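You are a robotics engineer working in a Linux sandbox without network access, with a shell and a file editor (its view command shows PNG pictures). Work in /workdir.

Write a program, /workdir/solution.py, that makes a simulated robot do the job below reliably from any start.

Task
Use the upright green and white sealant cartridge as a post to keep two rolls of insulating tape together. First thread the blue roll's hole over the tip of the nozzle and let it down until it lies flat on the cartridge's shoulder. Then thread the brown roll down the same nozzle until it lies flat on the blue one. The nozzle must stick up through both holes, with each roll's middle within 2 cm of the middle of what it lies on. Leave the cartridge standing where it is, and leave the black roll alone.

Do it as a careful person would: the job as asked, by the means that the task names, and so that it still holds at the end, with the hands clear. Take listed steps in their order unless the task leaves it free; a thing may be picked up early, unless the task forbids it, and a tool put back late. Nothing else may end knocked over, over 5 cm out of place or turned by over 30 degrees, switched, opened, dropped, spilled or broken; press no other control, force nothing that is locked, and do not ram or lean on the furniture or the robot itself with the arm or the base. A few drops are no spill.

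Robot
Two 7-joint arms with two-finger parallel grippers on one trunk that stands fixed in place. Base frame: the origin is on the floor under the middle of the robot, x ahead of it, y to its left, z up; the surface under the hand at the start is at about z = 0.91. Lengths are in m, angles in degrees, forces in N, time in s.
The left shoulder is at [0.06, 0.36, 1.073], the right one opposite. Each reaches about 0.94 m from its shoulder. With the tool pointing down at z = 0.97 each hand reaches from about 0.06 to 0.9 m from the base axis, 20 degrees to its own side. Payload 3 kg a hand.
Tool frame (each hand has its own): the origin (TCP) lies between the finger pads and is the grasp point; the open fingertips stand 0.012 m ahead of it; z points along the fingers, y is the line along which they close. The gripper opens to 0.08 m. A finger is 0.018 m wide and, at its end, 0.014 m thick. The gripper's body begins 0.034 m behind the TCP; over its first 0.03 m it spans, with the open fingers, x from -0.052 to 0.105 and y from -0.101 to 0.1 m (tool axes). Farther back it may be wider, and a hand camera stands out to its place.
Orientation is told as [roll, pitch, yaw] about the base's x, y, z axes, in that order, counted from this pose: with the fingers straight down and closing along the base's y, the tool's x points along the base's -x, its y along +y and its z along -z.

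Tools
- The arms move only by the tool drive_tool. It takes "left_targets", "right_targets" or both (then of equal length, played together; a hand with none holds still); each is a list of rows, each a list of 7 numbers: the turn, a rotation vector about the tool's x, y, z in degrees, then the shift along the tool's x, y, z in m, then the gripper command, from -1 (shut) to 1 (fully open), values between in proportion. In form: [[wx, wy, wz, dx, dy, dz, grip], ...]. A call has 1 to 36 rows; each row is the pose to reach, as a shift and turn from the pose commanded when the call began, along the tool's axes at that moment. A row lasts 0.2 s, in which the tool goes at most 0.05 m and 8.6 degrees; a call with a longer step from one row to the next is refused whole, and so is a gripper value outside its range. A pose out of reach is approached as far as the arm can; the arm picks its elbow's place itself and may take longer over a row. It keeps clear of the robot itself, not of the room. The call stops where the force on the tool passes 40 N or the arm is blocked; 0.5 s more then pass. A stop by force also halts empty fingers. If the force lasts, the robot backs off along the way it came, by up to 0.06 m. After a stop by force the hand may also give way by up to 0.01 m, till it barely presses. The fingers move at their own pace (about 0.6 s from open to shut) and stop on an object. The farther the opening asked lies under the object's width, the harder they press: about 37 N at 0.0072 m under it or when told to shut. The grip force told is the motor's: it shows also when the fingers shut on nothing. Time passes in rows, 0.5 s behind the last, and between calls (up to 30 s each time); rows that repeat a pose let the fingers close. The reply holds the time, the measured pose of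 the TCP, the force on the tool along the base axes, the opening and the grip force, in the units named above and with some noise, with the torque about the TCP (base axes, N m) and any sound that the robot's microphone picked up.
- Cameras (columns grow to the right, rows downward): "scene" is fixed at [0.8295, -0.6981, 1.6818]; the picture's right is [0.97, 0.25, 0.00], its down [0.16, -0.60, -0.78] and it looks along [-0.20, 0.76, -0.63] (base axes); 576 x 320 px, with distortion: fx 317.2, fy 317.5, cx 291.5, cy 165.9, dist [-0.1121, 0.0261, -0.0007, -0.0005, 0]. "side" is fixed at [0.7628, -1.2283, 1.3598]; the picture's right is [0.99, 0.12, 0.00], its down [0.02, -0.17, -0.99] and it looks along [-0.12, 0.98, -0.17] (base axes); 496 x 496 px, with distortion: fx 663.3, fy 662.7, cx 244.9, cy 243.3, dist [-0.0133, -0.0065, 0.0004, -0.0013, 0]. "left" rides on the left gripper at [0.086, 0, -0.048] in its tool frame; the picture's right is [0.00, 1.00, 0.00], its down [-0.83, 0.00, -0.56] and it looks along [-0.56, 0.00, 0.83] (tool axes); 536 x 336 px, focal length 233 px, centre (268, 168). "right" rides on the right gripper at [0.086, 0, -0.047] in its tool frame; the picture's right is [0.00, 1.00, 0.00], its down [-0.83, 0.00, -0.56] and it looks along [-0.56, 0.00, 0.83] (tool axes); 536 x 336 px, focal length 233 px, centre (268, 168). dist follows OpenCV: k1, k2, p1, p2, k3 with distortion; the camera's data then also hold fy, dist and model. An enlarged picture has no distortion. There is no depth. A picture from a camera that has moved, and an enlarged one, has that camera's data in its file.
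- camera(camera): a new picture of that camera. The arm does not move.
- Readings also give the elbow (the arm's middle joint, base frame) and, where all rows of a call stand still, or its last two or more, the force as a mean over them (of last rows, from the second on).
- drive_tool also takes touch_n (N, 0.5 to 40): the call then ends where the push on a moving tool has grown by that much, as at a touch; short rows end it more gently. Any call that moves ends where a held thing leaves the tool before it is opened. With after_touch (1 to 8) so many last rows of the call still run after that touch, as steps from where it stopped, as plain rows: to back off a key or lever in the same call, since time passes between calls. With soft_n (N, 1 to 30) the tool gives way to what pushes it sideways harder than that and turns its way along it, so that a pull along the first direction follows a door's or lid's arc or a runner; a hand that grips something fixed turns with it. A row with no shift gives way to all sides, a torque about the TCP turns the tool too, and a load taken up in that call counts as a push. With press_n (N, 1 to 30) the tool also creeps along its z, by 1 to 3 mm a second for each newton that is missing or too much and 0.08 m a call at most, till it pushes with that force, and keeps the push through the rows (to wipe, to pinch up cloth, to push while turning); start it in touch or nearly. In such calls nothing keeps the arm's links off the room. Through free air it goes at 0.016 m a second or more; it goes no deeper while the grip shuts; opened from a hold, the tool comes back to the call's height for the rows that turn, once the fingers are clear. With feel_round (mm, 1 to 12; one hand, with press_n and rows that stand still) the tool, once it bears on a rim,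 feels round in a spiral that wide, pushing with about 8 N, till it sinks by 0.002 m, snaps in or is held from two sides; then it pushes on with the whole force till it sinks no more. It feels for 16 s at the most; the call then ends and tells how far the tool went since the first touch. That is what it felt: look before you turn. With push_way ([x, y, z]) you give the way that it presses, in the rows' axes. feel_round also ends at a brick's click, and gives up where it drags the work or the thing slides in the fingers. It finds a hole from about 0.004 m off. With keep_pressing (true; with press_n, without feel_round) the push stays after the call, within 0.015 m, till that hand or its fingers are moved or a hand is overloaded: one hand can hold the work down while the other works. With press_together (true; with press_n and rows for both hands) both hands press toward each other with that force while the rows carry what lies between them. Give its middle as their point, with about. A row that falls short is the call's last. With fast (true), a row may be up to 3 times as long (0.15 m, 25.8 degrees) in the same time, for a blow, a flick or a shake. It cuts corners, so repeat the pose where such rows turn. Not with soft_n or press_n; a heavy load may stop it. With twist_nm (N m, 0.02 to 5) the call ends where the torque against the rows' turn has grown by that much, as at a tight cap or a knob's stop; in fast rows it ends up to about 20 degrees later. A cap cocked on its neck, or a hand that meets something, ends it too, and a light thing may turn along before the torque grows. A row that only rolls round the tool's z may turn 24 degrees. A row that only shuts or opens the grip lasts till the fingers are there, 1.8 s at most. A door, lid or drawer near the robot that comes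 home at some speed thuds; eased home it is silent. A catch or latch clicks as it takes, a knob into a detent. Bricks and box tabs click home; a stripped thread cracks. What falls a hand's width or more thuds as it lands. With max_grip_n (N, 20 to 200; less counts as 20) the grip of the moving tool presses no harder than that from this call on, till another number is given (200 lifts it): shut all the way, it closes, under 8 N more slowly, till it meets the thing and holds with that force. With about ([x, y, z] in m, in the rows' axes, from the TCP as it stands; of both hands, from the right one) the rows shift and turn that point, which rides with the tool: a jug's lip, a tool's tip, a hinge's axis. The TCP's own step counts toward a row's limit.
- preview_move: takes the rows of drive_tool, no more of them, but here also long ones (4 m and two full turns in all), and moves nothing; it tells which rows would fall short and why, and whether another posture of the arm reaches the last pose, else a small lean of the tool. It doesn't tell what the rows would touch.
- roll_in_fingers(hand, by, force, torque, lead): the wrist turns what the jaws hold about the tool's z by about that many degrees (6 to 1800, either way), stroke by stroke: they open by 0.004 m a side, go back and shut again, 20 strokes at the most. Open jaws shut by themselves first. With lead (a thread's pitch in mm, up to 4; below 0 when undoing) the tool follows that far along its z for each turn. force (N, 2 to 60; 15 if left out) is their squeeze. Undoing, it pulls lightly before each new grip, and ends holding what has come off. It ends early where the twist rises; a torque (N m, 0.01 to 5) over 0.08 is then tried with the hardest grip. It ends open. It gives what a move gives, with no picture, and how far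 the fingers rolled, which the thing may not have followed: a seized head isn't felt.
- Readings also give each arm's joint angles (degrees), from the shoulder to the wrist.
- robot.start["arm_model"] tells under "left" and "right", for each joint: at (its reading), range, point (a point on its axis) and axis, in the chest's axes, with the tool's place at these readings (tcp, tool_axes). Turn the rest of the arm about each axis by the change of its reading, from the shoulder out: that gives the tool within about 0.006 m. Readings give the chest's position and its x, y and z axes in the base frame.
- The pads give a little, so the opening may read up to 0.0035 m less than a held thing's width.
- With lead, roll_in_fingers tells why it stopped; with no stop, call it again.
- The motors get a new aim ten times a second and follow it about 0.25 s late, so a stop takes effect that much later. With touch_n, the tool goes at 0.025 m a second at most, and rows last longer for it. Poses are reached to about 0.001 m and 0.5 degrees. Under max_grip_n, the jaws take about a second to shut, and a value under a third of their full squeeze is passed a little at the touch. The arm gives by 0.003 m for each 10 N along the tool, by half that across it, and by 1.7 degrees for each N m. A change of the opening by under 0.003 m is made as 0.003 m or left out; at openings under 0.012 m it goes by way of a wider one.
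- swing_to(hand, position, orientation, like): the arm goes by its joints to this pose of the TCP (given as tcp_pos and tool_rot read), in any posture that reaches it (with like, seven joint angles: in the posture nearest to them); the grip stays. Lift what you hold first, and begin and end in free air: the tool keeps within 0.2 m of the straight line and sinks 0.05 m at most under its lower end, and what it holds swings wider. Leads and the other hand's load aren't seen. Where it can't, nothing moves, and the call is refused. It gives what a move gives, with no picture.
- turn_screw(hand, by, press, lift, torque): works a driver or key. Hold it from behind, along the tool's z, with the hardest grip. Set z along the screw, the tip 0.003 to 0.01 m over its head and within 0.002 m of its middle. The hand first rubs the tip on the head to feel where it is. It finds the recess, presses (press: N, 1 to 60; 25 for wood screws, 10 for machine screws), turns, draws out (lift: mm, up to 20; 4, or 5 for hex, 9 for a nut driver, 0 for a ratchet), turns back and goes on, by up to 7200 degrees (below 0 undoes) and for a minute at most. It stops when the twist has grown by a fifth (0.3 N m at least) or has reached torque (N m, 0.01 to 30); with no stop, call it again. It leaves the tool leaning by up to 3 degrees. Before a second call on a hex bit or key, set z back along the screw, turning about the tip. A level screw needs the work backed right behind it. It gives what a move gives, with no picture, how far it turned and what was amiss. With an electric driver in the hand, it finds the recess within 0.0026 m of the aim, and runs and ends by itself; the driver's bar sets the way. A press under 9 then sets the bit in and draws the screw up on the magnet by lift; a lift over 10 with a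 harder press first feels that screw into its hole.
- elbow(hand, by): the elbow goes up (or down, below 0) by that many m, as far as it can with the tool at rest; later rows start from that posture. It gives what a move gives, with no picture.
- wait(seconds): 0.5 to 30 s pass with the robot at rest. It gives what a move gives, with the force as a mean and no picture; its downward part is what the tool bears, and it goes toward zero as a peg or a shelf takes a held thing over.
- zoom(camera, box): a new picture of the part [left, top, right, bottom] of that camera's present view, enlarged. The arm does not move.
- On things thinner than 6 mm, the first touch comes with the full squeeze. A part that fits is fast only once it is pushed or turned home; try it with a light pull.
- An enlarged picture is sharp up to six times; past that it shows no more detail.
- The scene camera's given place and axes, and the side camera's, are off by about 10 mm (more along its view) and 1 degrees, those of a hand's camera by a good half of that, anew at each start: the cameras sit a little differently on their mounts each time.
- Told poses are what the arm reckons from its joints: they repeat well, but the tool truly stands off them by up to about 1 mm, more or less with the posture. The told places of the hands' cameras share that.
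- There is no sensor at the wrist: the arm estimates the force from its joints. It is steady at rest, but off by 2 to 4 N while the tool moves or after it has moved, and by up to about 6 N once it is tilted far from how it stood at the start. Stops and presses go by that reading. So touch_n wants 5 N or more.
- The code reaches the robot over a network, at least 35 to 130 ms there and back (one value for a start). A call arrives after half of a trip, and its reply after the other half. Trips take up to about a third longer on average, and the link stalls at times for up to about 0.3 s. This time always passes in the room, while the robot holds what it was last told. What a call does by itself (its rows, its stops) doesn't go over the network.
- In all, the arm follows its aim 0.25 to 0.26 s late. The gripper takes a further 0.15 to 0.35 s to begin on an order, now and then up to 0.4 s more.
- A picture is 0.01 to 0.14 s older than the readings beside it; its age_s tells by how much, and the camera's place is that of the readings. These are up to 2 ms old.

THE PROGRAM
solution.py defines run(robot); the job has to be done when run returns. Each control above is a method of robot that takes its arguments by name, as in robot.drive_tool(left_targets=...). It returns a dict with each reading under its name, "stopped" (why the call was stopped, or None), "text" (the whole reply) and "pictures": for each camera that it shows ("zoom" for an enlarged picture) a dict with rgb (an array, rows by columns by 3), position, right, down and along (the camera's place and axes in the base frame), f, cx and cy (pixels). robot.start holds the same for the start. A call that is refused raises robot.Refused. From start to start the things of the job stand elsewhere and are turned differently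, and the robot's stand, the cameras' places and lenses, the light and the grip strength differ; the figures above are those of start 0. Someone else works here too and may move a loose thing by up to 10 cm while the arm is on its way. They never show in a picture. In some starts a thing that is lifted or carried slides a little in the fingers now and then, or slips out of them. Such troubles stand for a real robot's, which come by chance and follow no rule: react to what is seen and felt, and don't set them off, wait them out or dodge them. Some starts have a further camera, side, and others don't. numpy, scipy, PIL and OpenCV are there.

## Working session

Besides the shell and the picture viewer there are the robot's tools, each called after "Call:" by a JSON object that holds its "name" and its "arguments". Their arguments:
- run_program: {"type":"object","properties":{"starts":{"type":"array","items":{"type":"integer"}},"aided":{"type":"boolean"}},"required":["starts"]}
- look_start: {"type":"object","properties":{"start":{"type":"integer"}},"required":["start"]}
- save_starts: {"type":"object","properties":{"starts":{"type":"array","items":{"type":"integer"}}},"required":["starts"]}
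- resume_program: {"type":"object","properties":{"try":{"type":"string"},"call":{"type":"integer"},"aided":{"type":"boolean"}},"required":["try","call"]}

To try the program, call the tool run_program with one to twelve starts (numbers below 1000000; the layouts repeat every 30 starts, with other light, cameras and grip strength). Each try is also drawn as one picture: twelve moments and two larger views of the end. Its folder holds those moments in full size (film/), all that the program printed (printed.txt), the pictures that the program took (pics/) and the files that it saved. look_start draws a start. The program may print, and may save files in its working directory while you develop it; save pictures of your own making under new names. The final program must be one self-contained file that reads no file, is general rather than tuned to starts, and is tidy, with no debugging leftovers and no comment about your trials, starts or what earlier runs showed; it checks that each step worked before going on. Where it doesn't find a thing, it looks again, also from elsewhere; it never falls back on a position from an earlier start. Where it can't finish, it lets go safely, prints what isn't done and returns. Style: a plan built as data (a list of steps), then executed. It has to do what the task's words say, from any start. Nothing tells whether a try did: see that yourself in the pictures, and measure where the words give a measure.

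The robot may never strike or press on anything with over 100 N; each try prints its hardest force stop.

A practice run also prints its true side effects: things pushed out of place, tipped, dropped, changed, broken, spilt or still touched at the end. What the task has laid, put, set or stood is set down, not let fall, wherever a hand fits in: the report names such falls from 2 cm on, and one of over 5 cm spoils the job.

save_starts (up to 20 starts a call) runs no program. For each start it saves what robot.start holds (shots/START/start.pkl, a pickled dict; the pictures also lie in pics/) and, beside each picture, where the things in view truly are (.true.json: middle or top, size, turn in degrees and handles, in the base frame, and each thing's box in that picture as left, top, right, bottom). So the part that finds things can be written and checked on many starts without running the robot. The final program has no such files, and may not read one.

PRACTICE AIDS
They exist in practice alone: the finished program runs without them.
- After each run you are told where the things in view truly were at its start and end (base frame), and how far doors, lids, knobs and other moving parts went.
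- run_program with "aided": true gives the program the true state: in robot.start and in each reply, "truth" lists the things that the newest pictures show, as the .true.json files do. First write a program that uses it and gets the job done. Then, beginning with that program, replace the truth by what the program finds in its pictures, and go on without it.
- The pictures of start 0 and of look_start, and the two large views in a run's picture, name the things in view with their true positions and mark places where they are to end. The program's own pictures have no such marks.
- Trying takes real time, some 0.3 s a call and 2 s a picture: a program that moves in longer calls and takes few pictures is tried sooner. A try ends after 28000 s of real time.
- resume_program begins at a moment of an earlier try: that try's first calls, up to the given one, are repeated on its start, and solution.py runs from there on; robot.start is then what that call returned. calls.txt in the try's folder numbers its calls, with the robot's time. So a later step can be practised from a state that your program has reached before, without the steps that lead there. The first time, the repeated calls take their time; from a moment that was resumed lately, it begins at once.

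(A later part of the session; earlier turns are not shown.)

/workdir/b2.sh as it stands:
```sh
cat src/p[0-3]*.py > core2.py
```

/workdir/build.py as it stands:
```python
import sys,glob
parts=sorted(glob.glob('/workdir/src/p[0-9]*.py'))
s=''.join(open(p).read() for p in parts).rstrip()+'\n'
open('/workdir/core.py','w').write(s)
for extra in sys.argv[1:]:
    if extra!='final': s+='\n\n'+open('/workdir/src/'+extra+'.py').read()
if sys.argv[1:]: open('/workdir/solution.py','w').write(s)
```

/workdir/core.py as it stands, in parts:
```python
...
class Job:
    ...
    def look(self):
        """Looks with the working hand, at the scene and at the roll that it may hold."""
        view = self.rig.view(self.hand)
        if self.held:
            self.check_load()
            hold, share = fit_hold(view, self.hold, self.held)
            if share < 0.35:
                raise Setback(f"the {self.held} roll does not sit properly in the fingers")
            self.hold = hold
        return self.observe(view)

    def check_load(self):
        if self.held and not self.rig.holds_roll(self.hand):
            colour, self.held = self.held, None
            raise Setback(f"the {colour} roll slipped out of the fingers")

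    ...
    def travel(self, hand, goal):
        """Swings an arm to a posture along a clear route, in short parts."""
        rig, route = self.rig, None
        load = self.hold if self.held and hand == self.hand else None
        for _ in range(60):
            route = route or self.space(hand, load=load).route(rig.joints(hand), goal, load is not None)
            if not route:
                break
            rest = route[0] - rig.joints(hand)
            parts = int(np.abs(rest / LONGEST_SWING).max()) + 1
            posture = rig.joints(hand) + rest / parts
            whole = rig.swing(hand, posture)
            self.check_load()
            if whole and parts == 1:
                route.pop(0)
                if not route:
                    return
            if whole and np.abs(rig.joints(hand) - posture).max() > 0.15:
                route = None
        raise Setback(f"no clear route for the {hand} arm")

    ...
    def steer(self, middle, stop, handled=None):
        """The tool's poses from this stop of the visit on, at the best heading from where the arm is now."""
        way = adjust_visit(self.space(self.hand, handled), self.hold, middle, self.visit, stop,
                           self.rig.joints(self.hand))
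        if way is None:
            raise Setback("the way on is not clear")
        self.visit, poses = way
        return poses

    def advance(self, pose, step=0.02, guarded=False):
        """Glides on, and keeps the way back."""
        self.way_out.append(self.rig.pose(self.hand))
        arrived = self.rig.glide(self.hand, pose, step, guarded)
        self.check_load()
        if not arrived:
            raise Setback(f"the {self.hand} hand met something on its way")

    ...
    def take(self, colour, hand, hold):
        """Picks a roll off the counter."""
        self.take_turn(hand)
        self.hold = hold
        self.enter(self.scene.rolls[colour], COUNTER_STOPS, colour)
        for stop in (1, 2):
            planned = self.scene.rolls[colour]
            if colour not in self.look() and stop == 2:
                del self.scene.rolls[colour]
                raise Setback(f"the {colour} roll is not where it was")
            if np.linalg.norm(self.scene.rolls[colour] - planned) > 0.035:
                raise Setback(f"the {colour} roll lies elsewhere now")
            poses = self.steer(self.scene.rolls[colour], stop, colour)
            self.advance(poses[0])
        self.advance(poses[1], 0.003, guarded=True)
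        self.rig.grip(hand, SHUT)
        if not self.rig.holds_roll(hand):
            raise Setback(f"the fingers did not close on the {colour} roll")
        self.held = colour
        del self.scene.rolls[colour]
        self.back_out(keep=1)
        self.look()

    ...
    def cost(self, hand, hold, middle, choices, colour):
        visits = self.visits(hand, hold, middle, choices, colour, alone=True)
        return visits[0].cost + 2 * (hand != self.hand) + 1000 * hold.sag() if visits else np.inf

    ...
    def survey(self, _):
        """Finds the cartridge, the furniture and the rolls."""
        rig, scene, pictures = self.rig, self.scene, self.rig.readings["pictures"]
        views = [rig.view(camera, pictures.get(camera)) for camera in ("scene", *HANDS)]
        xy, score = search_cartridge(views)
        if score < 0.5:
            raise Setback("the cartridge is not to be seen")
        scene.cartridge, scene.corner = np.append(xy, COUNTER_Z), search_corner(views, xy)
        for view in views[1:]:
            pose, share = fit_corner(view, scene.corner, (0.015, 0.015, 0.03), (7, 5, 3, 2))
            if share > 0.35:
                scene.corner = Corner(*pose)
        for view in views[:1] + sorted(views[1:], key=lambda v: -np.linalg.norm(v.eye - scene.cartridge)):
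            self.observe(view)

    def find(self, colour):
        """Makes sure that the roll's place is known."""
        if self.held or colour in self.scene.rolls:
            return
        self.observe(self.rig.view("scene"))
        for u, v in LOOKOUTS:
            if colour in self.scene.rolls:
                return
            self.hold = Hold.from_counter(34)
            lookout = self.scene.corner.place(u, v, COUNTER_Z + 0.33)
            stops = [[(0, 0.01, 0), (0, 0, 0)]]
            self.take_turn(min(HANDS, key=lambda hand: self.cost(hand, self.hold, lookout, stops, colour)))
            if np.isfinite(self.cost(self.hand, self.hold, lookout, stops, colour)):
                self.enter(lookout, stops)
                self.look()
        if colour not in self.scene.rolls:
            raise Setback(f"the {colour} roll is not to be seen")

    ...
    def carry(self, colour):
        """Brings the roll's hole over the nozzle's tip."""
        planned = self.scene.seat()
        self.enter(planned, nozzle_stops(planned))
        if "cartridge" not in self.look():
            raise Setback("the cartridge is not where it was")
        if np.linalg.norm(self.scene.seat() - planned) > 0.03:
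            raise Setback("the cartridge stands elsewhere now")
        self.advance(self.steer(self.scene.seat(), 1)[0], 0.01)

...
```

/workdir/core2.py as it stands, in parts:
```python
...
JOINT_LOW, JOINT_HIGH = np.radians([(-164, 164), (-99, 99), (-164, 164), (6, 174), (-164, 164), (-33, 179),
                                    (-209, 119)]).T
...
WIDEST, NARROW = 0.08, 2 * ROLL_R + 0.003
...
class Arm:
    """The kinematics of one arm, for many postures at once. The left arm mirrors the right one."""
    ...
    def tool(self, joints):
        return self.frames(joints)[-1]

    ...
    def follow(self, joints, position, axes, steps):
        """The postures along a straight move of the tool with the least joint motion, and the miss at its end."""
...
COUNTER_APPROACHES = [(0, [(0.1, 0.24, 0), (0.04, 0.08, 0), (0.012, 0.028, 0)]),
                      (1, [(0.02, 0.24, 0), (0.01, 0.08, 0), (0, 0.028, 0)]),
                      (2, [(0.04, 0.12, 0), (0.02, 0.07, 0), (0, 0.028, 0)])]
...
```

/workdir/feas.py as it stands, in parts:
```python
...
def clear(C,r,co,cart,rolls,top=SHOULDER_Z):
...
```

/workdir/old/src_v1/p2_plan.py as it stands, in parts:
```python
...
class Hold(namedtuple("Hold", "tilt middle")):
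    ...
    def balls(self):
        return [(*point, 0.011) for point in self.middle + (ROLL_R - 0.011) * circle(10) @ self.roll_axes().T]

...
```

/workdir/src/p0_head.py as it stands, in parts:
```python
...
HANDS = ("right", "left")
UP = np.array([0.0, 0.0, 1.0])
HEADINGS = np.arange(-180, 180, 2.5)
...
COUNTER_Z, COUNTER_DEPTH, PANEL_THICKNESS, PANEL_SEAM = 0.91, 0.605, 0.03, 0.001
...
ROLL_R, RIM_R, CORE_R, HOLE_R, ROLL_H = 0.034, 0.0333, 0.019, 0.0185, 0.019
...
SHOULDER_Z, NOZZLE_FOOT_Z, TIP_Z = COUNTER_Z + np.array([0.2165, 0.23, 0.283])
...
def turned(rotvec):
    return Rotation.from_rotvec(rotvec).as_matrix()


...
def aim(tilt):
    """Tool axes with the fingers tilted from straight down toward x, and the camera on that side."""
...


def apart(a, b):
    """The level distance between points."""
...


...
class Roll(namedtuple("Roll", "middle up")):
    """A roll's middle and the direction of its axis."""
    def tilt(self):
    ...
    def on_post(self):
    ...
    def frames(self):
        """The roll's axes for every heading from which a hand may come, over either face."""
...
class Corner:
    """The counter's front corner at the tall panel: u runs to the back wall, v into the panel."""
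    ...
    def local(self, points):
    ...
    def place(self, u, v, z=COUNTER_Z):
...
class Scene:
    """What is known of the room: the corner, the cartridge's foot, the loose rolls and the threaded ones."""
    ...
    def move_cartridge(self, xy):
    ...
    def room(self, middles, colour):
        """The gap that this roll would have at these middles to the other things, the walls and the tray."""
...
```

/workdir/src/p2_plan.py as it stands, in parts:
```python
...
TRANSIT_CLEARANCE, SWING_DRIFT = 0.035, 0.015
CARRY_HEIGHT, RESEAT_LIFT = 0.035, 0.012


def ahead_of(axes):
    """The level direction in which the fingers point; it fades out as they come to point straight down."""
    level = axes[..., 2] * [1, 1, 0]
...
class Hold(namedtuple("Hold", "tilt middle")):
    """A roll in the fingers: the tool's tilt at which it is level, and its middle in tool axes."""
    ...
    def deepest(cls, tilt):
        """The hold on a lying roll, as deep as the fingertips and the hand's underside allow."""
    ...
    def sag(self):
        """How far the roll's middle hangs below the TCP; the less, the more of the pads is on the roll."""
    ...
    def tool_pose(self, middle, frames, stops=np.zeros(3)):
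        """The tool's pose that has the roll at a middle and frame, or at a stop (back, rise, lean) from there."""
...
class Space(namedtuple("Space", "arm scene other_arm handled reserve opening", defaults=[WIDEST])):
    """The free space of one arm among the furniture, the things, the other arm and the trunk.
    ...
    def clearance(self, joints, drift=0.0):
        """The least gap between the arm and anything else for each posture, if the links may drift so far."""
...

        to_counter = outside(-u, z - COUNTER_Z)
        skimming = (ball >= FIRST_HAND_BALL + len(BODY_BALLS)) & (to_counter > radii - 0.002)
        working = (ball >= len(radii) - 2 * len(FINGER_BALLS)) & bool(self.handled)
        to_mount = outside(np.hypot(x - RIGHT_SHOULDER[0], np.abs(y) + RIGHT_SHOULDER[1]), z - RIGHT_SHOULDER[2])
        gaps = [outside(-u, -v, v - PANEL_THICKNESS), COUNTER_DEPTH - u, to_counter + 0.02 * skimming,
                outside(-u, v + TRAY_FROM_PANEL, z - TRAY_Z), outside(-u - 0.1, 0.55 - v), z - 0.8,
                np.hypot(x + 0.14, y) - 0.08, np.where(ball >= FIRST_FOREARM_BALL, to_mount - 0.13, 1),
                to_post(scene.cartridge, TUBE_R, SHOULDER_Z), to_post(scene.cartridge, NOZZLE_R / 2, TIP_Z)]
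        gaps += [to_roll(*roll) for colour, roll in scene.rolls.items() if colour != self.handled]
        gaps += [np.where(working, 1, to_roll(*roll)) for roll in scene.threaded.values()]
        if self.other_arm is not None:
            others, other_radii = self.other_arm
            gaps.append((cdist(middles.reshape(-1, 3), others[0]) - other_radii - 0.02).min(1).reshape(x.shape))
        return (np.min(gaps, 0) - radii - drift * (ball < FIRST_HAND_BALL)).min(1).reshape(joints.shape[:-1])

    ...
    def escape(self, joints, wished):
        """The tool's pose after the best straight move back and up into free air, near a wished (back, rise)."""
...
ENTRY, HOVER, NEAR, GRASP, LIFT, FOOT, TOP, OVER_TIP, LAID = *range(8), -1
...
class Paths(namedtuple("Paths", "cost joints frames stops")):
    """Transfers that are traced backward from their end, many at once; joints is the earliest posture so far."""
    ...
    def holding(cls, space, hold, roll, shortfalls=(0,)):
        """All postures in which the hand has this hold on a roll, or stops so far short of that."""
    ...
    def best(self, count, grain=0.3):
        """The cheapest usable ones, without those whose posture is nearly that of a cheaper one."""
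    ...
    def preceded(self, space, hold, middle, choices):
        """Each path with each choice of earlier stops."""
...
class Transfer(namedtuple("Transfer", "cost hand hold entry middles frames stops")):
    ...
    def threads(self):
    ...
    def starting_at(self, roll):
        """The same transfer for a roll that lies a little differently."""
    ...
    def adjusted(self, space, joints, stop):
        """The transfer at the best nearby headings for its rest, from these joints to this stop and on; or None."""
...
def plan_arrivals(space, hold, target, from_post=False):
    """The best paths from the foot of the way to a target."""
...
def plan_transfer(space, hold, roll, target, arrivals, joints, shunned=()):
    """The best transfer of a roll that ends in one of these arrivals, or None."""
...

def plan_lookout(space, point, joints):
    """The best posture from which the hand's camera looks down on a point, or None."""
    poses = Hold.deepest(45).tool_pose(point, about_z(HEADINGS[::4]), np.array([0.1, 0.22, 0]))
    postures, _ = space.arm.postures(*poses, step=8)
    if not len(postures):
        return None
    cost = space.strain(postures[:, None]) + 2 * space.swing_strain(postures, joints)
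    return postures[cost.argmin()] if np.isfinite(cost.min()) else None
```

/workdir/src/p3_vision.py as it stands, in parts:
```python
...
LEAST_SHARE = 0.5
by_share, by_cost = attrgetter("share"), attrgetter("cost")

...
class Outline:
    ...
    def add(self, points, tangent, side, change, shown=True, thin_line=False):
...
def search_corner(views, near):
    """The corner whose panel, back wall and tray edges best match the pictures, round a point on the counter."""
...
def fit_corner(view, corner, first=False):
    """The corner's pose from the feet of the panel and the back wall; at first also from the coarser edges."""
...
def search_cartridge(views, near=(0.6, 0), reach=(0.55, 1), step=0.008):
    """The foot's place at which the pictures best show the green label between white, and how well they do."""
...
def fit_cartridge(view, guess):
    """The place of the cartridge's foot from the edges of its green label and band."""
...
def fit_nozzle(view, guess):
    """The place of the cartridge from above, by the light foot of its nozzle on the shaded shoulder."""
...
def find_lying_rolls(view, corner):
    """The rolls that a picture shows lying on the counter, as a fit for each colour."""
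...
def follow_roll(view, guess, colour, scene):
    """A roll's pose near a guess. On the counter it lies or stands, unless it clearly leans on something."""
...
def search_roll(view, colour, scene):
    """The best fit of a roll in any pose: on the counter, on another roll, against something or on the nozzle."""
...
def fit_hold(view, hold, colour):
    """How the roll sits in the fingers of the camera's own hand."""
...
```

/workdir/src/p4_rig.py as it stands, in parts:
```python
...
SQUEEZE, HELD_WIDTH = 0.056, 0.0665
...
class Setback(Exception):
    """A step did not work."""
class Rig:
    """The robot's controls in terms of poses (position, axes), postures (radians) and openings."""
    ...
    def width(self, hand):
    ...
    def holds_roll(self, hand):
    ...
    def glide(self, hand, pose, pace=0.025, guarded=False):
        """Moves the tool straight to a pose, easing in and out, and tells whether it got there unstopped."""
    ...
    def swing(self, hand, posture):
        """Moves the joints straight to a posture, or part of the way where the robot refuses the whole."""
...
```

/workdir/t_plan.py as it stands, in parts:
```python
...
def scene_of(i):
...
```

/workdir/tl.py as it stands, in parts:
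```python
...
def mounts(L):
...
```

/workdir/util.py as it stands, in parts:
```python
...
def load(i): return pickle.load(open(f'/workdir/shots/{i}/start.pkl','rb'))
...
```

```bash
cd /workdir && python3 - <<'EOF'
p='src/p2_plan.py'; s=open(p).read()
s=s.replace('''CARRY_HEIGHT, RESEAT_LIFT = 0.035, 0.012
''','''CARRY_HEIGHT, RESEAT_LIFT = 0.035, 0.012
THREADING_TILTS, OTHER_TILTS = (42, 47, 52, 56), (-28, -14, 0, 15, 30)
RELAY_COST = 8
by_cost = attrgetter("cost")
''')
new='''def cheapest(transfers):
    return min(filter(None, transfers), key=by_cost, default=None)


def plan_pass(spaces, joints, colour, shunned):
    """The best transfer of a roll: onto the nozzle or, where it lies awkwardly, to a better place first."""
    scene = spaces[HANDS[0]].scene
    roll, seat = scene.rolls[colour], scene.seat()

    def transfer(hand, hold, arrivals, source, target):
        return plan_transfer(spaces[hand], hold, source, target, arrivals, joints[hand], shunned)

    def least_cost(paths, hold):
        return paths.cost.min(initial=np.inf) + 1000 * hold.sag()

    holds = [(hand, Hold.deepest(tilt)) for tilt in THREADING_TILTS + OTHER_TILTS for hand in HANDS]
    ways = [(hand, hold, plan_arrivals(spaces[hand], hold, seat, roll.on_post()))
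            for hand, hold in holds if hold.tilt in THREADING_TILTS]
    direct = cheapest(transfer(*way, roll, seat) for way in ways)
    limit = direct.cost - RELAY_COST if direct else np.inf
    hand, hold, arrivals = min(ways, key=lambda way: least_cost(way[2], way[1]))
    if roll.on_post() or not least_cost(arrivals, hold) + RELAY_COST < limit:
        return direct

    spots = scene.corner.place(*np.mgrid[0.08:0.55:0.055, -0.4:-0.05:0.055].reshape(2, -1), COUNTER_Z + ROLL_H / 2)
    spots = spots[scene.room(spots, colour) > 0.025]
    spots = spots[np.argsort(apart(spots, spaces[hand].arm.tool(arrivals.joints[0])[0]))[:14]]
    onward = sorted(filter(None, (transfer(hand, hold, arrivals, Roll(spot, UP), seat) for spot in spots)),
                    key=by_cost)
    holds.sort(key=lambda pair: least_cost(Paths.holding(spaces[pair[0]], pair[1], roll), pair[1]))
    relays = []
    for second in onward[:3]:
        spot = second.middles[0]
        first = cheapest(transfer(hand, hold, plan_arrivals(spaces[hand], hold, spot), roll, spot)
                         for hand, hold in holds[:4])
        relays.append(first and first._replace(cost=max(first.cost, second.cost)))
    relay = cheapest(relays)
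    return relay if relay and relay.cost < limit else direct


def plan_lookout('''
s=s.replace('def plan_lookout(',new)
open(p,'w').write(s)
p='src/p3_vision.py'; s=open(p).read()
s=s.replace('by_share, by_cost = attrgetter("share"), attrgetter("cost")','by_share = attrgetter("share")')
open(p,'w').write(s)
EOF
cat > src/p5_job.py <<'EOF'

# ----------------------------------------------------------------------------------------------- the job

LONGEST_SWING = np.radians([40, 35, 40, 35, 45, 40, 120])
LOOKOUTS = [(0.42, -0.2), (0.15, -0.2), (0.3, -0.38), (0.5, -0.45), (0.1, -0.45)]
GLANCES = [(0, 12), (20, -12), (-40, 0), (20, -12), (0, 12)]
Tolerance = namedtuple("Tolerance", "offset tilt")
NEAT, PASSABLE = Tolerance(0.008, 5), Tolerance(0.016, 12)
MOST_SEATINGS = 3


def other(hand):
    return HANDS[1 - HANDS.index(hand)]


class Job:
    """The steps of the job, and what they know: the scene, the working hand, its transfer and what it holds."""

    def __init__(self, robot):
        self.rig, self.scene = Rig(robot), Scene()
        self.hand, self.transfer, self.held, self.engaged = HANDS[0], None, None, False
        self.way_back, self.shunned, self.glances = [], [], list(GLANCES)
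        self.seatings, self.done = Counter(), set()

    # ---- looking

    def observe_cartridge(self, view):
        """Corrects the cartridge's place by a picture, and tells whether that showed it."""
        scene = self.scene
        xy, share = fit_cartridge(view, scene.cartridge)
        if share < LEAST_SHARE:
            guess, score = search_cartridge([view], scene.cartridge[:2], (0.13, 0.13), 0.004)
            xy, share = fit_cartridge(view, guess) if score > 0.4 else (xy, 0)
        if share >= LEAST_SHARE and (view.tool or apart(xy, scene.cartridge) > 0.015):
            scene.move_cartridge(xy)
        return share >= LEAST_SHARE

    def observe_roll(self, view, colour):
        """Corrects a loose roll's pose by a picture, and tells whether that showed it."""
        scene = self.scene
        fits = [follow_roll(view, scene.rolls[colour], colour, scene)] if colour in scene.rolls else []
        if not fits or fits[0].share < 0.8:
            fits.append(search_roll(view, colour, scene))
        roll, share = max(fits, key=by_share)
        if share >= LEAST_SHARE:
            scene.rolls[colour] = roll
        return share >= LEAST_SHARE

    def observe(self, view, colour=None):
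        """Corrects the scene by a picture of a hand's camera; tells which of the cartridge and this roll it showed."""
        scene = self.scene
        view.screening_rolls = list(scene.threaded.values())
        view.cartridge = scene.cartridge
        if self.held:
            view.screening_rolls.append(self.transfer.hold.roll(*view.tool[:2]))
        seen = {colour} if colour and self.observe_roll(view, colour) else set()
        view.screening_rolls += [scene.rolls[name] for name in seen if scene.rolls[name].on_post()]
        view.cartridge = None
        seen |= {"cartridge"} if self.observe_cartridge(view) else set()
        view.cartridge = scene.cartridge
        pose, share = fit_corner(view, scene.corner)
        if share >= LEAST_SHARE:
            scene.corner = Corner(*pose)
        if not self.held:
            scene.rolls.update({name: fit.values for name, fit in find_lying_rolls(view, scene.corner).items()
                                if name != colour and name not in scene.threaded})
        return seen

    def look(self, colour=None):
        return self.observe(self.rig.view(self.hand), colour)

    def look_from_above(self, point, colour=None):
        """Looks at a point with the hand that gets there best."""
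        for hand in (self.hand, other(self.hand)):
            posture = plan_lookout(self.space(hand, alone=True), point, self.rig.joints(hand))
            if posture is not None:
                self.take_turn(hand)
                self.travel(hand, posture)
                return self.look(colour)
        return set()

    def look_at_load(self):
        """Measures how the roll sits in the fingers now, and gives the picture."""
        view = self.rig.view(self.hand)
        self.check_load()
        hold, share = fit_hold(view, self.transfer.hold, self.held)
        if share < 0.4:
            raise Setback(f"the {self.held} roll does not sit properly in the fingers")
        self.transfer = self.transfer._replace(hold=hold)
        return view

    def check_load(self):
        if self.held and not self.rig.holds_roll(self.hand):
            colour, self.held = self.held, None
            raise Setback(f"the {colour} roll slipped out of the fingers")

    # ---- moving

    def space(self, hand, handled=None, alone=False, reserve=True):
        other_arm = None if alone else self.rig.arms[other(hand)].balls(self.rig.joints(other(hand)))
        return Space(self.rig.arms[hand], self.scene, other_arm, handled, reserve)

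    def travel(self, hand, goal):
        """Swings an empty hand to a posture along a clear route, in short parts."""
        rig, route = self.rig, None
        for _ in range(40):
            route = route or self.space(hand).route(rig.joints(hand), goal)
            if not route:
                break
            rest = route[0] - rig.joints(hand)
            parts = int(np.abs(rest / LONGEST_SWING).max()) + 1
            posture = rig.joints(hand) + rest / parts
            whole = rig.swing(hand, posture)
            if whole and parts == 1:
                route.pop(0)
                if not route:
                    return
            if whole and np.abs(rig.joints(hand) - posture).max() > 0.15:
                route = None
        raise Setback(f"no clear route for the {hand} arm")

    def take_turn(self, hand):
        """Makes this the working hand, and folds the other arm away to its side unless it is behind the panel."""
        self.hand, idle = hand, other(hand)
        u, v, _ = self.scene.corner.local(self.rig.pose(idle)[0])
        joints = self.rig.joints(idle)
        postures = np.radians([[turn, -35, 0, 110, 0, 100, np.degrees(joints[6])] for turn in (-50, -70, -90, -30)])
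        folded = postures[np.minimum(self.space(idle, alone=True).clearance(postures), 0.1).argmax()]
        if (u < 0 or v < 0) and np.abs(folded - joints).max() > 0.2:
            self.travel(idle, folded)

    def steer(self, colour, stop, wall_gap=0.0):
        """Fits the rest of the transfer to the newest looks, and gives the tool's pose at this stop."""
        transfer, seat = self.transfer, self.scene.seat(wall_gap)
        if transfer.threads():
            if apart(seat, transfer.middles[1]) > 0.03:
                raise Setback("the cartridge stands elsewhere now")
            transfer = transfer._replace(middles=(transfer.middles[0], seat))
        transfer = transfer.adjusted(self.space(self.hand, colour, reserve=False), self.rig.joints(self.hand), stop)
        if transfer is None:
            self.shunned.append(self.transfer.entry)
            raise Setback("the way on is not clear")
        self.transfer = transfer
        return transfer.pose(stop)

    def advance(self, pose, **manner):
        """Glides on, and keeps the way back."""
        self.engaged = True
        self.way_back.append(self.rig.pose(self.hand))
        arrived = self.rig.glide(self.hand, pose, **manner)
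        self.check_load()
        if not arrived:
            self.shunned.append(self.transfer.entry)
            raise Setback(f"the {self.hand} hand met something on its way")

    def touch_down(self, pose, margin):
        """Feels its way down to a pose, and tells whether it ended within a margin of that."""
        self.rig.glide(self.hand, pose, pace=0.003, guarded=True)
        self.check_load()
        return np.linalg.norm(self.rig.pose(self.hand)[0] - pose[0]) < margin

    def let_go(self, colour):
        """Opens the hand as far as there is room, and draws it back into free air."""
        rig, hand = self.rig, self.hand
        if self.held:
            self.scene.rolls[colour], self.held = self.transfer.hold.roll(*rig.pose(hand)), None
        if self.engaged:
            space = self.space(hand, colour)
            rig.grip(hand, WIDEST if space.clearance(rig.joints(hand)) > 0 else NARROW + 0.003)
            wished = (0.125, 0.08) if rig.pose(hand)[0][2] > SHOULDER_Z else (0.1, 0.18)
            self.engaged = not rig.glide(hand, space.escape(rig.joints(hand), wished))
        if rig.openings[hand] != WIDEST:
            rig.grip(hand, WIDEST)

    def recover(self, colour):
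        """After a setback: takes a held roll back to where it lay, and gets the hand clear."""
        if self.held:
            for pose in self.way_back[:0:-1]:
                if self.rig.holds_roll(self.hand):
                    self.rig.glide(self.hand, pose, pace=0.015)
            if self.rig.holds_roll(self.hand):
                self.rig.glide(self.hand, self.transfer.pose(GRASP), pace=0.003, guarded=True)
        self.let_go(colour)

    def accept(self, colour, tolerance):
        """Counts a roll as threaded if it lies flat and centred on what is beneath it."""
        scene, roll = self.scene, self.scene.rolls[colour]
        beneath = [scene.cartridge, *(middle for middle, _ in scene.threaded.values())][-1]
        if (apart(roll.middle, beneath) > tolerance.offset or roll.tilt() > tolerance.tilt
                or abs(roll.middle[2] - scene.seat()[2]) > ROLL_H / 2):
            raise Setback(f"the {colour} roll does not lie flat and centred on its seat")
        scene.threaded[colour] = scene.rolls.pop(colour)
        self.done.add(colour)

    # ---- the steps of the plan

    def survey(self, subject):
        """Finds the cartridge, the furniture and the rolls, and aligns the fixed camera with the hands' ones."""
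        rig, scene = self.rig, self.scene
        fixed, *views = (rig.view(camera) for camera in ("scene", *HANDS))
        xy, score = search_cartridge([fixed, *views])
        scene.cartridge, scene.corner = np.append(xy, COUNTER_Z), search_corner([fixed, *views], xy)
        views.sort(key=lambda view: -apart(view.eye, xy))
        corners = [fit_corner(view, scene.corner, first=True) for view in views]
        scene.corner = Corner(*max(corners, key=by_share).values)
        scene.rolls = {}
        seen = set().union(*(self.observe(view) for view in views))
        if score < 0.5 or not seen or max(corners, key=by_share).share < 0.3:
            self.glance()
            raise Setback("the cartridge and the counter are not to be made out")
        guess, score = search_cartridge([fixed], scene.cartridge[:2], (0.06, 0.06), 0.004)
        if score > 0.4:
            shift = np.append(scene.cartridge[:2] - fit_cartridge(fixed, guess).values, 0)
            rig.mounts["scene"].append(np.append(shift @ fixed.axes, np.zeros(3)))
        self.done.add(subject)

    def glance(self):
        """Turns both hands where they are, for another view."""
        yaw, pitch = np.radians(self.glances.pop(0) if self.glances else (0, 0))
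        for hand in HANDS:
            position, axes = self.rig.pose(hand)
            self.rig.glide(hand, (position, turned(yaw * UP) @ axes @ turned([0, pitch, 0])), guarded=True)

    def find(self, colour):
        """Looks for the roll unless its place is known: from here, with the fixed camera, then from above."""
        scene = self.scene
        if colour in scene.rolls or colour in self.look(colour) or self.observe_roll(self.rig.view("scene"), colour):
            return
        for point in [scene.corner.place(u, v) for u, v in LOOKOUTS] + [scene.seat() - 0.12 * UP]:
            if colour in self.look_from_above(point, colour):
                return
        raise Setback(f"the {colour} roll is not to be seen")

    def choose(self, colour):
        """Chooses hand, hold and way. Where there is none, it first looks closer, then plans without reserve."""
        for reserve, point in ((True, None), (True, self.scene.rolls[colour].middle),
                               (False, self.scene.seat() - 0.12 * UP)):
            if point is not None:
                self.look_from_above(point, colour)
            self.transfer = plan_pass({hand: self.space(hand, colour, True, reserve) for hand in HANDS},
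                                      {hand: self.rig.joints(hand) for hand in HANDS}, colour, self.shunned)
            if self.transfer:
                return
        if not self.scene.rolls[colour].on_post():
            del self.scene.rolls[colour]
            raise Setback(f"neither hand can take the {colour} roll to the nozzle")
        self.accept(colour, PASSABLE)

    def approach(self, colour):
        """Brings the open fingers round the roll, with a new look at every stop."""
        self.take_turn(self.transfer.hand)
        self.travel(self.hand, self.transfer.entry)
        for stop in (HOVER, NEAR, GRASP):
            seen = self.look(colour)
            if stop == GRASP and "cartridge" not in seen:
                self.observe_cartridge(self.rig.view("scene"))
            if stop != HOVER and colour not in seen:
                del self.scene.rolls[colour]
                raise Setback(f"the {colour} roll is not where it was")
            roll = self.scene.rolls[colour]
            if (np.linalg.norm(roll.middle - self.transfer.middles[0]) > (0.006 if stop == GRASP else 0.035)
                    or abs(roll.up @ self.transfer.frames[0][:, 2]) < np.cos(np.radians(15))):
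                raise Setback(f"the {colour} roll lies differently now")
            self.transfer = self.transfer.starting_at(roll)
            if stop != GRASP:
                self.advance(self.steer(colour, stop))
        if not self.touch_down(self.steer(colour, GRASP), 0.003):
            self.shunned.append(self.transfer.entry)
            raise Setback(f"the fingers met something at the {colour} roll")

    def grasp(self, colour):
        self.rig.grip(self.hand, SQUEEZE)
        del self.scene.rolls[colour]
        if not self.rig.holds_roll(self.hand):
            raise Setback(f"the fingers did not close on the {colour} roll")
        self.held, self.way_back = colour, []

    def carry(self, colour):
        """Carries the roll low over the counter, to its new place or to the foot of the cartridge."""
        self.advance(self.transfer.pose(LIFT), pace=0.012)
        self.look_at_load()
        self.advance(self.steer(colour, FOOT))

    def thread(self, colour):
        """Raises the roll beside the cartridge, and brings its hole over the nozzle's tip."""
        if len(self.transfer.stops) <= OVER_TIP:
            return
        if "cartridge" not in self.observe(self.look_at_load()) and not self.observe_cartridge(self.rig.view("scene")):
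            raise Setback("the cartridge is not to be seen")
        self.advance(self.steer(colour, TOP, wall_gap=0.003))
        self.advance(self.transfer.pose(OVER_TIP))
        view = self.look_at_load()
        view.screening_rolls = [self.transfer.hold.roll(*view.tool[:2])]
        xy, share = fit_nozzle(view, self.scene.cartridge)
        if share > 0.7:
            self.scene.move_cartridge(xy)
        position, axes = self.steer(colour, LAID, wall_gap=0.002)
        self.advance((position + RESEAT_LIFT * UP, axes), pace=0.004, guarded=True)

    def set_down(self, colour):
        """Lets the roll down the last bit, till it rests, and lets go."""
        self.look_at_load()
        if not self.touch_down(self.steer(colour, LAID), 0.007):
            self.shunned.append(self.transfer.entry)
            raise Setback(f"the {colour} roll does not go all the way down")
        self.let_go(colour)

    def inspect(self, colour):
        """Looks at the roll where it was laid. One that lies askew on the nozzle gets seated anew."""
        if colour not in self.look(colour):
            del self.scene.rolls[colour]
            raise Setback(f"the {colour} roll is not where it was laid")
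        if self.transfer.threads():
            self.seatings[colour] += 1
            self.accept(colour, NEAT if self.seatings[colour] < MOST_SEATINGS else PASSABLE)


# ---------------------------------------------------------------------------------------------- the plan

Stage = namedtuple("Stage", "goal subject steps most_passes")
ROLL_STEPS = [Job.find, Job.choose, Job.approach, Job.grasp, Job.carry, Job.thread, Job.set_down, Job.inspect]
PLAN = [Stage("find the cartridge", "cartridge", [Job.survey], 6),
        Stage("thread the blue roll onto the nozzle", "blue", ROLL_STEPS, 16),
        Stage("thread the brown roll onto the blue one", "brown", ROLL_STEPS, 16)]


def run_pass(job, stage):
    """Takes a stage's steps in turn. After a setback the hand is empty and clear, ready for another pass."""
    try:
        for step in stage.steps:
            if stage.subject not in job.done:
                step(job, stage.subject)
    except (Setback, job.rig.robot.Refused) as setback:
        print(f"Setback: {setback}")
        job.recover(stage.subject)


def run(robot):
    job = Job(robot)
    for index, stage in enumerate(PLAN):
        for _ in range(stage.most_passes):
            if stage.subject not in job.done:
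                run_pass(job, stage)
        if stage.subject not in job.done:
            print("Not done:", "; ".join(later.goal for later in PLAN[index:]))
            return
    print("Done: both rolls lie on the cartridge, with the nozzle through their holes.")
EOF
cat > src/debug.py <<'EOF'
# ======== debug wrapper
import pickle,time,builtins
np.set_printoptions(precision=1,suppress=True,linewidth=220)
LOG=[]; TR={}
_F=open('debug.txt','w')
def dbg(*a): builtins.print(*a,file=_F,flush=True)
def _truth(job):
    T=job.rig.readings.get('truth') or []
    for t in T:
        if 'cartridge' in t['name']: TR['cart']=np.array(t['centre'])
    return [(np.array(t['centre']),t['tilt']) for t in T if 'roll of ins' in t['name']]
def _vs(job,roll):
    T=_truth(job)
    t=min(T,key=lambda t:np.linalg.norm(t[0]-roll.middle),default=None)
    if t is None or np.linalg.norm(t[0]-roll.middle)>.08: return '@%s %.0f'%(roll.middle*1000,roll.tilt())
    return '%s %.0f/%s'%((roll.middle-t[0])*1000,roll.tilt(),t[1])
_call=Rig.call
def call(self,control,**a):
    before={h:self.joints(h) for h in HANDS}
    try: r=_call(self,control,**a)
    except self.robot.Refused as e:
        dbg('   REFUSED',control,np.degrees(before.get(a.get('hand'),0)),np.array(a.get('like',0)),e); raise
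    if r.get('stopped'): dbg('   STOP',TR.get('step'),r['clock'],control,r['stopped'][:130],np.array(r[self.job.hand+'_contact_force']))
    if control=='swing_to':
        d=np.degrees(self.joints(a['hand']))-a['like']
        if np.abs(d).max()>6: dbg('   drift',np.array(a['like']),d)
    if control=='drive_tool':
        h=[k for k in HANDS if k+'_targets' in a][0]; p,R=self.arms[h].tool(self.joints(h))
        P,_=self.arms[h].follow(before[h],p,R,10); d=np.degrees(self.joints(h)-P[0,-1])
        if np.abs(d).max()>4: dbg('   dls dev',TR.get('step'),np.degrees(P[0,-1]),d)
    return r
Rig.call=call
_view=Rig.view
def view(self,camera):
    v=_view(self,camera); J=self.job; m=self.mounts[camera]
    LOG.append(dict(camera=camera,picture=self.readings['pictures'][camera],tool=v.tool,mount=np.median(m,0) if m else np.zeros(6),truth=self.readings.get('truth'),clock=self.readings['clock'],
        held=J.held,hold=J.transfer and tuple(J.transfer.hold),step=TR.get('step'),subject=TR.get('subject'),threaded={k:tuple(r) for k,r in J.scene.threaded.items()},corner=J.scene.corner and J.scene.corner.pose,cartridge=J.scene.cartridge,rolls={k:tuple(r) for k,r in J.scene.rolls.items()},joints={h:self.joints(h) for h in HANDS}))
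    _truth(J); dbg(' pic%d'%(len(LOG)-1),camera,TR.get('step'),'t=%.1f'%self.readings['clock'])
    return v
Rig.view=view
_init=Job.__init__
def init(self,robot): _init(self,robot); self.rig.job=TR['job']=self
Job.__init__=init
def _spy(name,show):
    f=globals()[name]
    def g(*a,**k):
        r=f(*a,**k); show(r,*a); return r
    globals()[name]=g
_c=lambda xy:((xy-TR['cart'][:2]) if 'cart' in TR else xy)*1000
_spy('fit_cartridge',lambda r,*a:r.share and dbg('     cart %.2f'%r.share,_c(r.values)))
_spy('fit_nozzle',lambda r,*a:dbg('     nozzle %.2f'%r.share,_c(r.values)))
_spy('fit_corner',lambda r,*a:r.share and dbg('     corner %.2f'%r.share,r.values*[1000,1000,57.3],'gaps',(np.array([COUNTER_DEPTH,0])-Corner(*r.values).local(TR['job'].scene.cartridge)[:2])*1000))
_spy('fit_mount',lambda r,*a:dbg('     mount %.2f'%r.share,r.values[[0,1,2,5]]*1000))
_spy('fit_hold',lambda r,v,*a:dbg('     HOLD %.2f'%r.share,aim(r.values.tilt)@r.values.middle*1000,'%.1f'%r.values.tilt,'err',_vs(TR['job'],r.values.roll(*v.tool[:2]))))
_spy('search_roll',lambda r,v,c,s:dbg('     search',c,'%.2f'%r.share,_vs(TR['job'],r.values)))
_spy('find_lying_rolls',lambda r,*a:r and dbg('     lying',*['%s %.2f %s'%(c,f.share,_vs(TR['job'],f.values)) for c,f in r.items()]))
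_hd=lambda f:np.degrees(np.arctan2(f[1,0],f[0,0]))
_spy('plan_pass',lambda b,*a:dbg('PLAN',b and '%s%d cost %.1f %.0f>%.0f %s n=%d foot %s lean %d entry %s'%(b.hand[0],b.hold.tilt,b.cost,_hd(b.frames[0]),_hd(b.frames[1]),'post' if b.threads() else 'RELAY %s'%(b.middles[1]*100),len(b.stops),b.stops[FOOT][:2]*100,b.stops[-2][2],np.degrees(b.entry))))
_or=Job.observe_roll
def observe_roll(self,view,colour):
    r=_or(self,view,colour); dbg('     roll',colour,_vs(self,self.scene.rolls[colour]) if r else 'unseen'); return r
Job.observe_roll=observe_roll
_acc=Job.accept
def accept(self,colour,tol):
    s=self.scene; r=s.rolls[colour]; dbg('ACCEPT?',colour,(r.middle-[*s.cartridge[:2],s.seat()[2]])*1000,'tilt %.1f'%r.tilt()); _acc(self,colour,tol)
Job.accept=accept
def _wrap(f):
    def g(job,c):
        TR['step']=f.__name__; TR['subject']=c; t=time.process_time(); f(job,c)
        if time.process_time()-t>4: dbg('   cpu',f.__name__,'%.1f'%(time.process_time()-t))
    g.__name__=f.__name__; return g
PLAN=[s._replace(steps=[_wrap(f) for f in s.steps]) for s in PLAN]
_run=run
def run(robot):
    try: _run(robot)
    finally: pickle.dump(LOG,open('log.pkl','wb'))
def print(*a):
    dbg('>>',TR.get('step'),*a); builtins.print(*a)
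_grip=Rig.grip
def grip(self,hand,c):
    F=np.array(self.readings[hand+'_contact_force']); z=self.pose(hand)[0][2]; gap=self.job.space(hand,TR['subject']).clearance(self.joints(hand))
    _grip(self,hand,c); r=self.readings; dbg('  grip %.3f'%c,'t=%.1f'%r['clock'],'w %.1f'%(self.width(hand)*1000),'F',r[hand+'_gripper_force'],'z %.1f'%(z*1000),F,np.array(r[hand+'_contact_force']),'gap %.1f'%(gap*1000))
Rig.grip=grip
EOF
sh b2.sh; python3 build.py debug
cat > t_pass.py <<'EOF'
from t_plan import *
for i in map(int,sys.argv[1:]):
    s=scene_of(i); st=load(i)
    for col in('blue','brown'):
      for n in range(3):
        t=time.time()
        b=plan_pass({h:Space(Arm(h),s,None,col,True) for h in HANDS},{h:np.radians(st[h+'_joint angles']) for h in HANDS},col,[])
        hd=lambda f:np.degrees(np.arctan2(f[1,0],f[0,0]))
        print(i,col,b and '%s%d cost %.1f %.0f>%.0f %s lean %d'%(b.hand[0],b.hold.tilt,b.cost,hd(b.frames[0]),hd(b.frames[1]),'post' if b.threads() else 'RELAY %s'%(b.middles[1]*100),b.stops[-2][2]),'%.0fs'%(time.time()-t),flush=True)
        if not b or b.threads(): break
        s.rolls[col]=Roll(b.middles[1],UP)
      s.threaded[col]=Roll(s.seat(),UP); del s.rolls[col]
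EOF
export OMP_NUM_THREADS=1; (python3 t_pass.py $(seq 0 14) > v/a.txt 2>&1 &  python3 t_pass.py $(seq 15 29) > v/b.txt 2>&1; wait); cat v/a.txt v/b.txt
```

```text
0 blue r47 cost 24.5 75>22 post lean 9 6s
0 brown r52 cost 15.9 -50>10 post lean 9 4s
1 blue l52 cost 14.1 80>28 post lean 0 6s
1 brown r0 cost 11.4 -125>-123 RELAY [53. -8. 92.] lean 0 16s
1 brown l52 cost 11.4 35>35 post lean 0 7s
2 blue l52 cost 14.2 105>102 post lean 0 5s
2 brown l52 cost 15.7 -168>102 post lean 0 5s
3 blue r52 cost 14.4 75>80 post lean 0 5s
3 brown r47 cost 16.6 -102>22 post lean 0 6s
4 blue l52 cost 16.5 38>12 post lean 9 4s
4 brown l52 cost 17.8 -42>2 post lean 9 3s
5 blue l52 cost 13.0 55>45 post lean 0 5s
5 brown l52 cost 12.4 48>42 post lean 0 5s
6 blue None 13s
6 brown r52 cost 16.2 -53>0 post lean 0 6s
7 blue r52 cost 20.0 20>0 post lean 0 3s
7 brown r52 cost 16.5 -58>2 post lean 0 2s
8 blue l52 cost 13.4 60>78 post lean 0 2s
8 brown l52 cost 12.1 65>78 post lean 0 3s
9 blue l52 cost 13.5 38>50 post lean 0 5s
9 brown l52 cost 12.8 55>60 post lean 0 5s
10 blue r52 cost 14.1 -7>-22 post lean 0 4s
10 brown r52 cost 11.8 -28>-25 post lean 0 4s
11 blue l52 cost 37.8 53>55 post lean 17 1s
11 brown l52 cost 40.8 70>55 post lean 17 1s
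12 blue r52 cost 15.7 92>48 post lean 0 3s
12 brown r52 cost 13.5 90>58 post lean 0 3s
13 blue r47 cost 14.4 70>92 post lean 0 7s
13 brown r52 cost 12.0 128>88 post lean 0 6s
14 blue l52 cost 13.7 48>18 post lean 0 3s
14 brown l47 cost 16.4 -45>2 post lean 0 2s
15 blue l52 cost 15.4 45>20 post lean 0 3s
15 brown l47 cost 22.1 -68>2 post lean 0 3s
16 blue l47 cost 19.1 5>35 RELAY [84.  8. 92.] lean 0 6s
16 blue r52 cost 19.1 35>12 post lean 0 3s
16 brown r52 cost 14.9 5>5 post lean 0 3s
17 blue r52 cost 18.7 68>110 post lean 0 5s
17 brown r52 cost 11.5 112>108 post lean 0 5s
18 blue r52 cost 15.2 20>0 post lean 0 3s
18 brown r52 cost 13.0 -58>-2 post lean 0 3s
19 blue None 14s
19 brown l52 cost 11.4 42>32 post lean 0 6s
20 blue r52 cost 15.5 -32>-5 post lean 0 6s
20 brown r52 cost 14.6 -70>-5 post lean 0 5s
21 blue r52 cost 17.2 12>12 post lean 9 6s
21 brown r52 cost 16.5 -55>12 post lean 9 6s
22 blue l52 cost 15.2 75>75 post lean 0 2s
22 brown l52 cost 22.1 -40>75 post lean 0 3s
23 blue r56 cost 21.4 65>135 post lean 0 9s
23 brown r47 cost 21.2 -110>123 post lean 0 8s
24 blue None 13s
24 brown l42 cost 33.8 -110>-92 post lean 0 11s
25 blue r52 cost 16.5 78>78 post lean 0 4s
25 brown r52 cost 12.8 22>45 post lean 0 5s
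26 blue r52 cost 18.5 63>138 post lean 0 8s
26 brown r47 cost 14.1 -72>-98 post lean 0 6s
27 blue l-14 cost 28.8 -110>-115 RELAY [73. 14. 92.] lean 0 7s
27 blue l52 cost 28.0 32>2 post lean 0 8s
27 brown l52 cost 15.0 -15>32 post lean 0 4s
28 blue l56 cost 27.8 -2>-12 post lean 17 2s
28 brown l56 cost 29.9 -20>-18 post lean 17 1s
29 blue r52 cost 16.0 -7>2 post lean 9 3s
29 brown r52 cost 15.3 -58>5 post lean 9 2s
```

```bash
cd /workdir && cat > t_relay.py <<'EOF'
from t_plan import *
np.set_printoptions(precision=1)
for i in map(int,sys.argv[1:]):
    s=scene_of(i); st=load(i); col='blue'; roll=s.rolls[col]
    print(i,'yaw',np.degrees(s.corner.pose[2]),{k:s.corner.local(r.middle)[:2]*100 for k,r in s.rolls.items()},'cart',s.corner.local(s.cartridge)[:2]*100,roll.middle)
    for h in HANDS:
        sp=Space(Arm(h),s,None,col,True); line=''
        for tilt in OTHER_TILTS+THREADING_TILTS:
            H=Hold.deepest(tilt); P=Paths.holding(sp,H,roll).best(400,.12); c=P.cost.min(initial=99)
            P=P.preceded(sp,H,roll.middle,COUNTER_APPROACHES) if len(P.cost) else P
            line+=' %d:%.0f/%.0f(%.1f)'%(tilt,c,P.cost.min(initial=99),H.sag()*1000)
        print(h,line)
EOF
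python3 t_relay.py 6 19 24 27
```

```text
6 yaw -0.0 {'blue': array([ 48.4, -16.3]), 'brown': array([ 19.4, -39.4]), 'black': array([ 45.9, -31.7])} cart [ 27.4 -25.1] [0.9 0.  0.9]
right  -28:99/99(6.3) -14:99/99(5.3) 0:99/99(3.5) 15:99/99(5.4) 30:99/99(6.4) 42:99/99(6.4) 47:99/99(6.3) 52:99/99(6.0) 56:99/99(9.8)
left  -28:99/99(6.3) -14:99/99(5.3) 0:99/99(3.5) 15:99/99(5.4) 30:99/99(6.4) 42:99/99(6.4) 47:99/99(6.3) 52:99/99(6.0) 56:99/99(9.8)
19 yaw -0.0 {'blue': array([28.2, -3.6]), 'brown': array([  4.3, -19.7]), 'black': array([ 38.7, -29.3])} cart [ 14.5 -19.3] [0.7 0.1 0.9]
right  -28:11/99(6.3) -14:99/99(5.3) 0:99/99(3.5) 15:99/99(5.4) 30:99/99(6.4) 42:99/99(6.4) 47:99/99(6.3) 52:99/99(6.0) 56:99/99(9.8)
left  -28:99/99(6.3) -14:99/99(5.3) 0:99/99(3.5) 15:99/99(5.4) 30:99/99(6.4) 42:99/99(6.4) 47:99/99(6.3) 52:99/99(6.0) 56:99/99(9.8)
24 yaw 45.0 {'blue': array([ 9.3, -8.3]), 'brown': array([ 20.4, -16.5]), 'black': array([ 23.5, -30.8])} cart [  9.8 -25.6] [0.5 0.6 0.9]
right  -28:99/99(6.3) -14:99/99(5.3) 0:99/99(3.5) 15:99/99(5.4) 30:99/99(6.4) 42:99/99(6.4) 47:99/99(6.3) 52:99/99(6.0) 56:99/99(9.8)
left  -28:2/4(6.3) -14:1/2(5.3) 0:1/3(3.5) 15:2/4(5.4) 30:1/3(6.4) 42:1/3(6.4) 47:1/3(6.3) 52:1/2(6.0) 56:1/2(9.8)
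27 yaw -0.0 {'blue': array([ 9.7, -5.5]), 'brown': array([  5.5, -34. ]), 'black': array([ 44.6, -27.9])} cart [ 11.5 -20.3] [0.7 0.2 0.9]
right  -28:4/22(6.3) -14:99/99(5.3) 0:99/99(3.5) 15:99/99(5.4) 30:99/99(6.4) 42:99/99(6.4) 47:99/99(6.3) 52:99/99(6.0) 56:99/99(9.8)
left  -28:4/16(6.3) -14:1/3(5.3) 0:99/99(3.5) 15:99/99(5.4) 30:99/99(6.4) 42:99/99(6.4) 47:99/99(6.3) 52:99/99(6.0) 56:99/99(9.8)
```

```bash
cd /workdir && grep -v pic runs/013_start6/debug.txt | head -30; cat > t_r2.py <<'EOF'
from t_plan import *
np.set_printoptions(precision=1)
def probe(i,col,tilts,hands=HANDS):
    s=scene_of(i); roll=s.rolls[col]
    for h in hands:
      sp=Space(Arm(h),s,None,col,True)
      for tilt in tilts:
        H=Hold.deepest(tilt); fr=roll.frames()[:144]
        J,pose=sp.arm.postures(*H.tool_pose(roll.middle,fr))
        if not len(J): print(i,h,tilt,'no ik'); continue
        gap=sp.clearance(J); spare=np.degrees(np.minimum(J-JOINT_LOW,JOINT_HIGH-J).min(1)); ok=(spare>4)&(np.degrees(J[:,3])>33)
        if not ok.any(): print(i,h,tilt,'limits'); continue
        k=np.where(ok,gap,-1).argmax(); print(i,h,tilt,'gap %.1f'%(gap[k]*1000),'head',HEADINGS[pose[k]],np.degrees(J[k]))
probe(6,'blue',(-28,-14,0,15,22,30,36,42,52))
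probe(19,'blue',(-45,-38,-33,-28,-20,0,42,52))
EOF
python3 t_r2.py; python3 t_plan.py 24 2>&1 | tail -3
```

```text
6 right -28 no ik
6 right -14 no ik
6 right 0 no ik
6 right 15 no ik
6 right 22 no ik
6 right 30 no ik
6 right 36 no ik
6 right 42 gap -50.7 head 37.5 [  27.7   72.3   -3.9   39.3   21.7   28.3 -205. ]
6 right 52 gap -39.0 head -2.5 [-128.3  -94.9   95.1   36.9   64.7   34.7 -149. ]
6 left -28 gap -11.8 head 140.0 [-135.   -94.1   80.    44.5  118.    72.4  -41. ]
6 left -14 no ik
6 left 0 no ik
6 left 15 no ik
6 left 22 gap -64.0 head -22.5 [  24.4   71.3  -10.8   33.1   12.5   54.3 -185. ]
6 left 30 gap -24.7 head -27.5 [-143.5  -65.5  148.9   52.6   43.4   40.3 -205. ]
6 left 36 gap -23.4 head -60.0 [ 41.   81.9 -71.8  43.7 104.7  67.7 111. ]
6 left 42 gap -20.1 head 2.5 [-142.2  -61.3  154.4   64.    -0.3   20.8 -145. ]
6 left 52 gap -7.6 head -35.0 [ 54.2  75.7 -61.4  64.4 114.3  38.  111. ]
19 right -45 gap -20.7 head -82.5 [-119.7  -83.   100.2   58.8  123.4   89.9  -97. ]
19 right -38 gap -6.5 head -75.0 [ 53.5  92.1 -98.1  46.2 135.2  97.9 -93. ]
19 right -33 gap 3.6 head -72.5 [ 38.4  70.  -27.8  36.1  60.5  77.2 -93. ]
19 right -28 gap 3.3 head -75.0 [ 24.7  65.9  13.2  40.7  16.3  67.4 -81. ]
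19 right -20 gap 3.5 head -77.5 [-158.7  -71.4 -148.7   33.4  -11.1   71.7  -69. ]
19 right 0 no ik
19 right 42 gap -3.5 head 105.0 [ 53.7  86.3 -84.9  47.3 125.4  94.6  83. ]
19 right 52 gap -12.3 head 97.5 [-128.4  -67.1  131.6   59.7  100.7   77.5   75. ]
19 left -45 gap -26.0 head -157.5 [ 85.5  72.3 -70.8 105.5  62.5  23.5  19. ]
19 left -38 gap -17.4 head -120.0 [ 48.2  41.8 -27.   88.5 -25.4  54.  103. ]
19 left -33 gap -10.5 head -127.5 [-123.   -43.   141.    93.6  -10.    44.8   87. ]
19 left -28 gap -13.9 head -127.5 [ 53.8  41.7 -36.1  92.8  -6.1  45.9  83. ]
19 left -20 gap -22.2 head -130.0 [-126.9  -41.9  142.9   91.9    6.1   47.1   71. ]
19 left 0 gap -21.6 head -107.5 [ 65.4  67.9 -73.7  80.5  65.1  78.8  63. ]
19 left 42 gap -21.8 head 62.5 [-130.5  -43.7  152.2   86.5  -27.9   57.4  -73. ]
19 left 52 gap -26.0 head -110.0 [-7.9 49.5 22.5 76.1 35.7 72.6 63. ]
    H=Hold.deepest(tilt); sp=Space(A,s,handled=col)
                             ~~~~~^^^^^^^^^^^^^^^^^
TypeError: Space.__new__() missing 2 required positional arguments: 'other_arm' and 'reserve'grep: runs/013_start6/debug.txt: No such file or directory
```

Call:
{"name": "look_start", "arguments": {"start": 19}}

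```text
clock: 0.0
left_tcp_pos: [0.4229, 0.2376, 1.3401]
left_tool_rot: [-0.1, 0.0, 0.0]
left_contact_force: [0.0, 0.0, 0.0]
left_moment: [0.0, 0.0, 0.0]
left_width: 0.0802
left_gripper_force: 0.1
left_joint angles: [8.4, -26.6, 6.9, 105.3, 3.2, 101.1, 15.3]
left_elbow: [-0.0092, 0.3598, 1.3922]
right_tcp_pos: [0.4463, -0.19, 1.3495]
right_tool_rot: [0.0, 0.1, 0.0]
right_contact_force: [0.0, 0.0, 0.0]
right_moment: [0.0, 0.0, 0.0]
right_width: 0.0802
right_gripper_force: 0.1
right_joint angles: [11.9, -19.4, 8.8, 97.4, 3.1, 101.8, 20.9]
right_elbow: [0.03, -0.3529, 1.398]
chest position: [0.0001, 0.0001, 1.0731]
chest axes: [[1.0, 0.0, 0.0], [0.0, 1.0, 0.0], [0.0, 0.0, 1.0]]
pictures: runs/015_start19/pics/000_scene.png, runs/015_start19/pics/000_right.png, runs/015_start19/pics/000_left.png, runs/015_start19/pics/000_side.png
```

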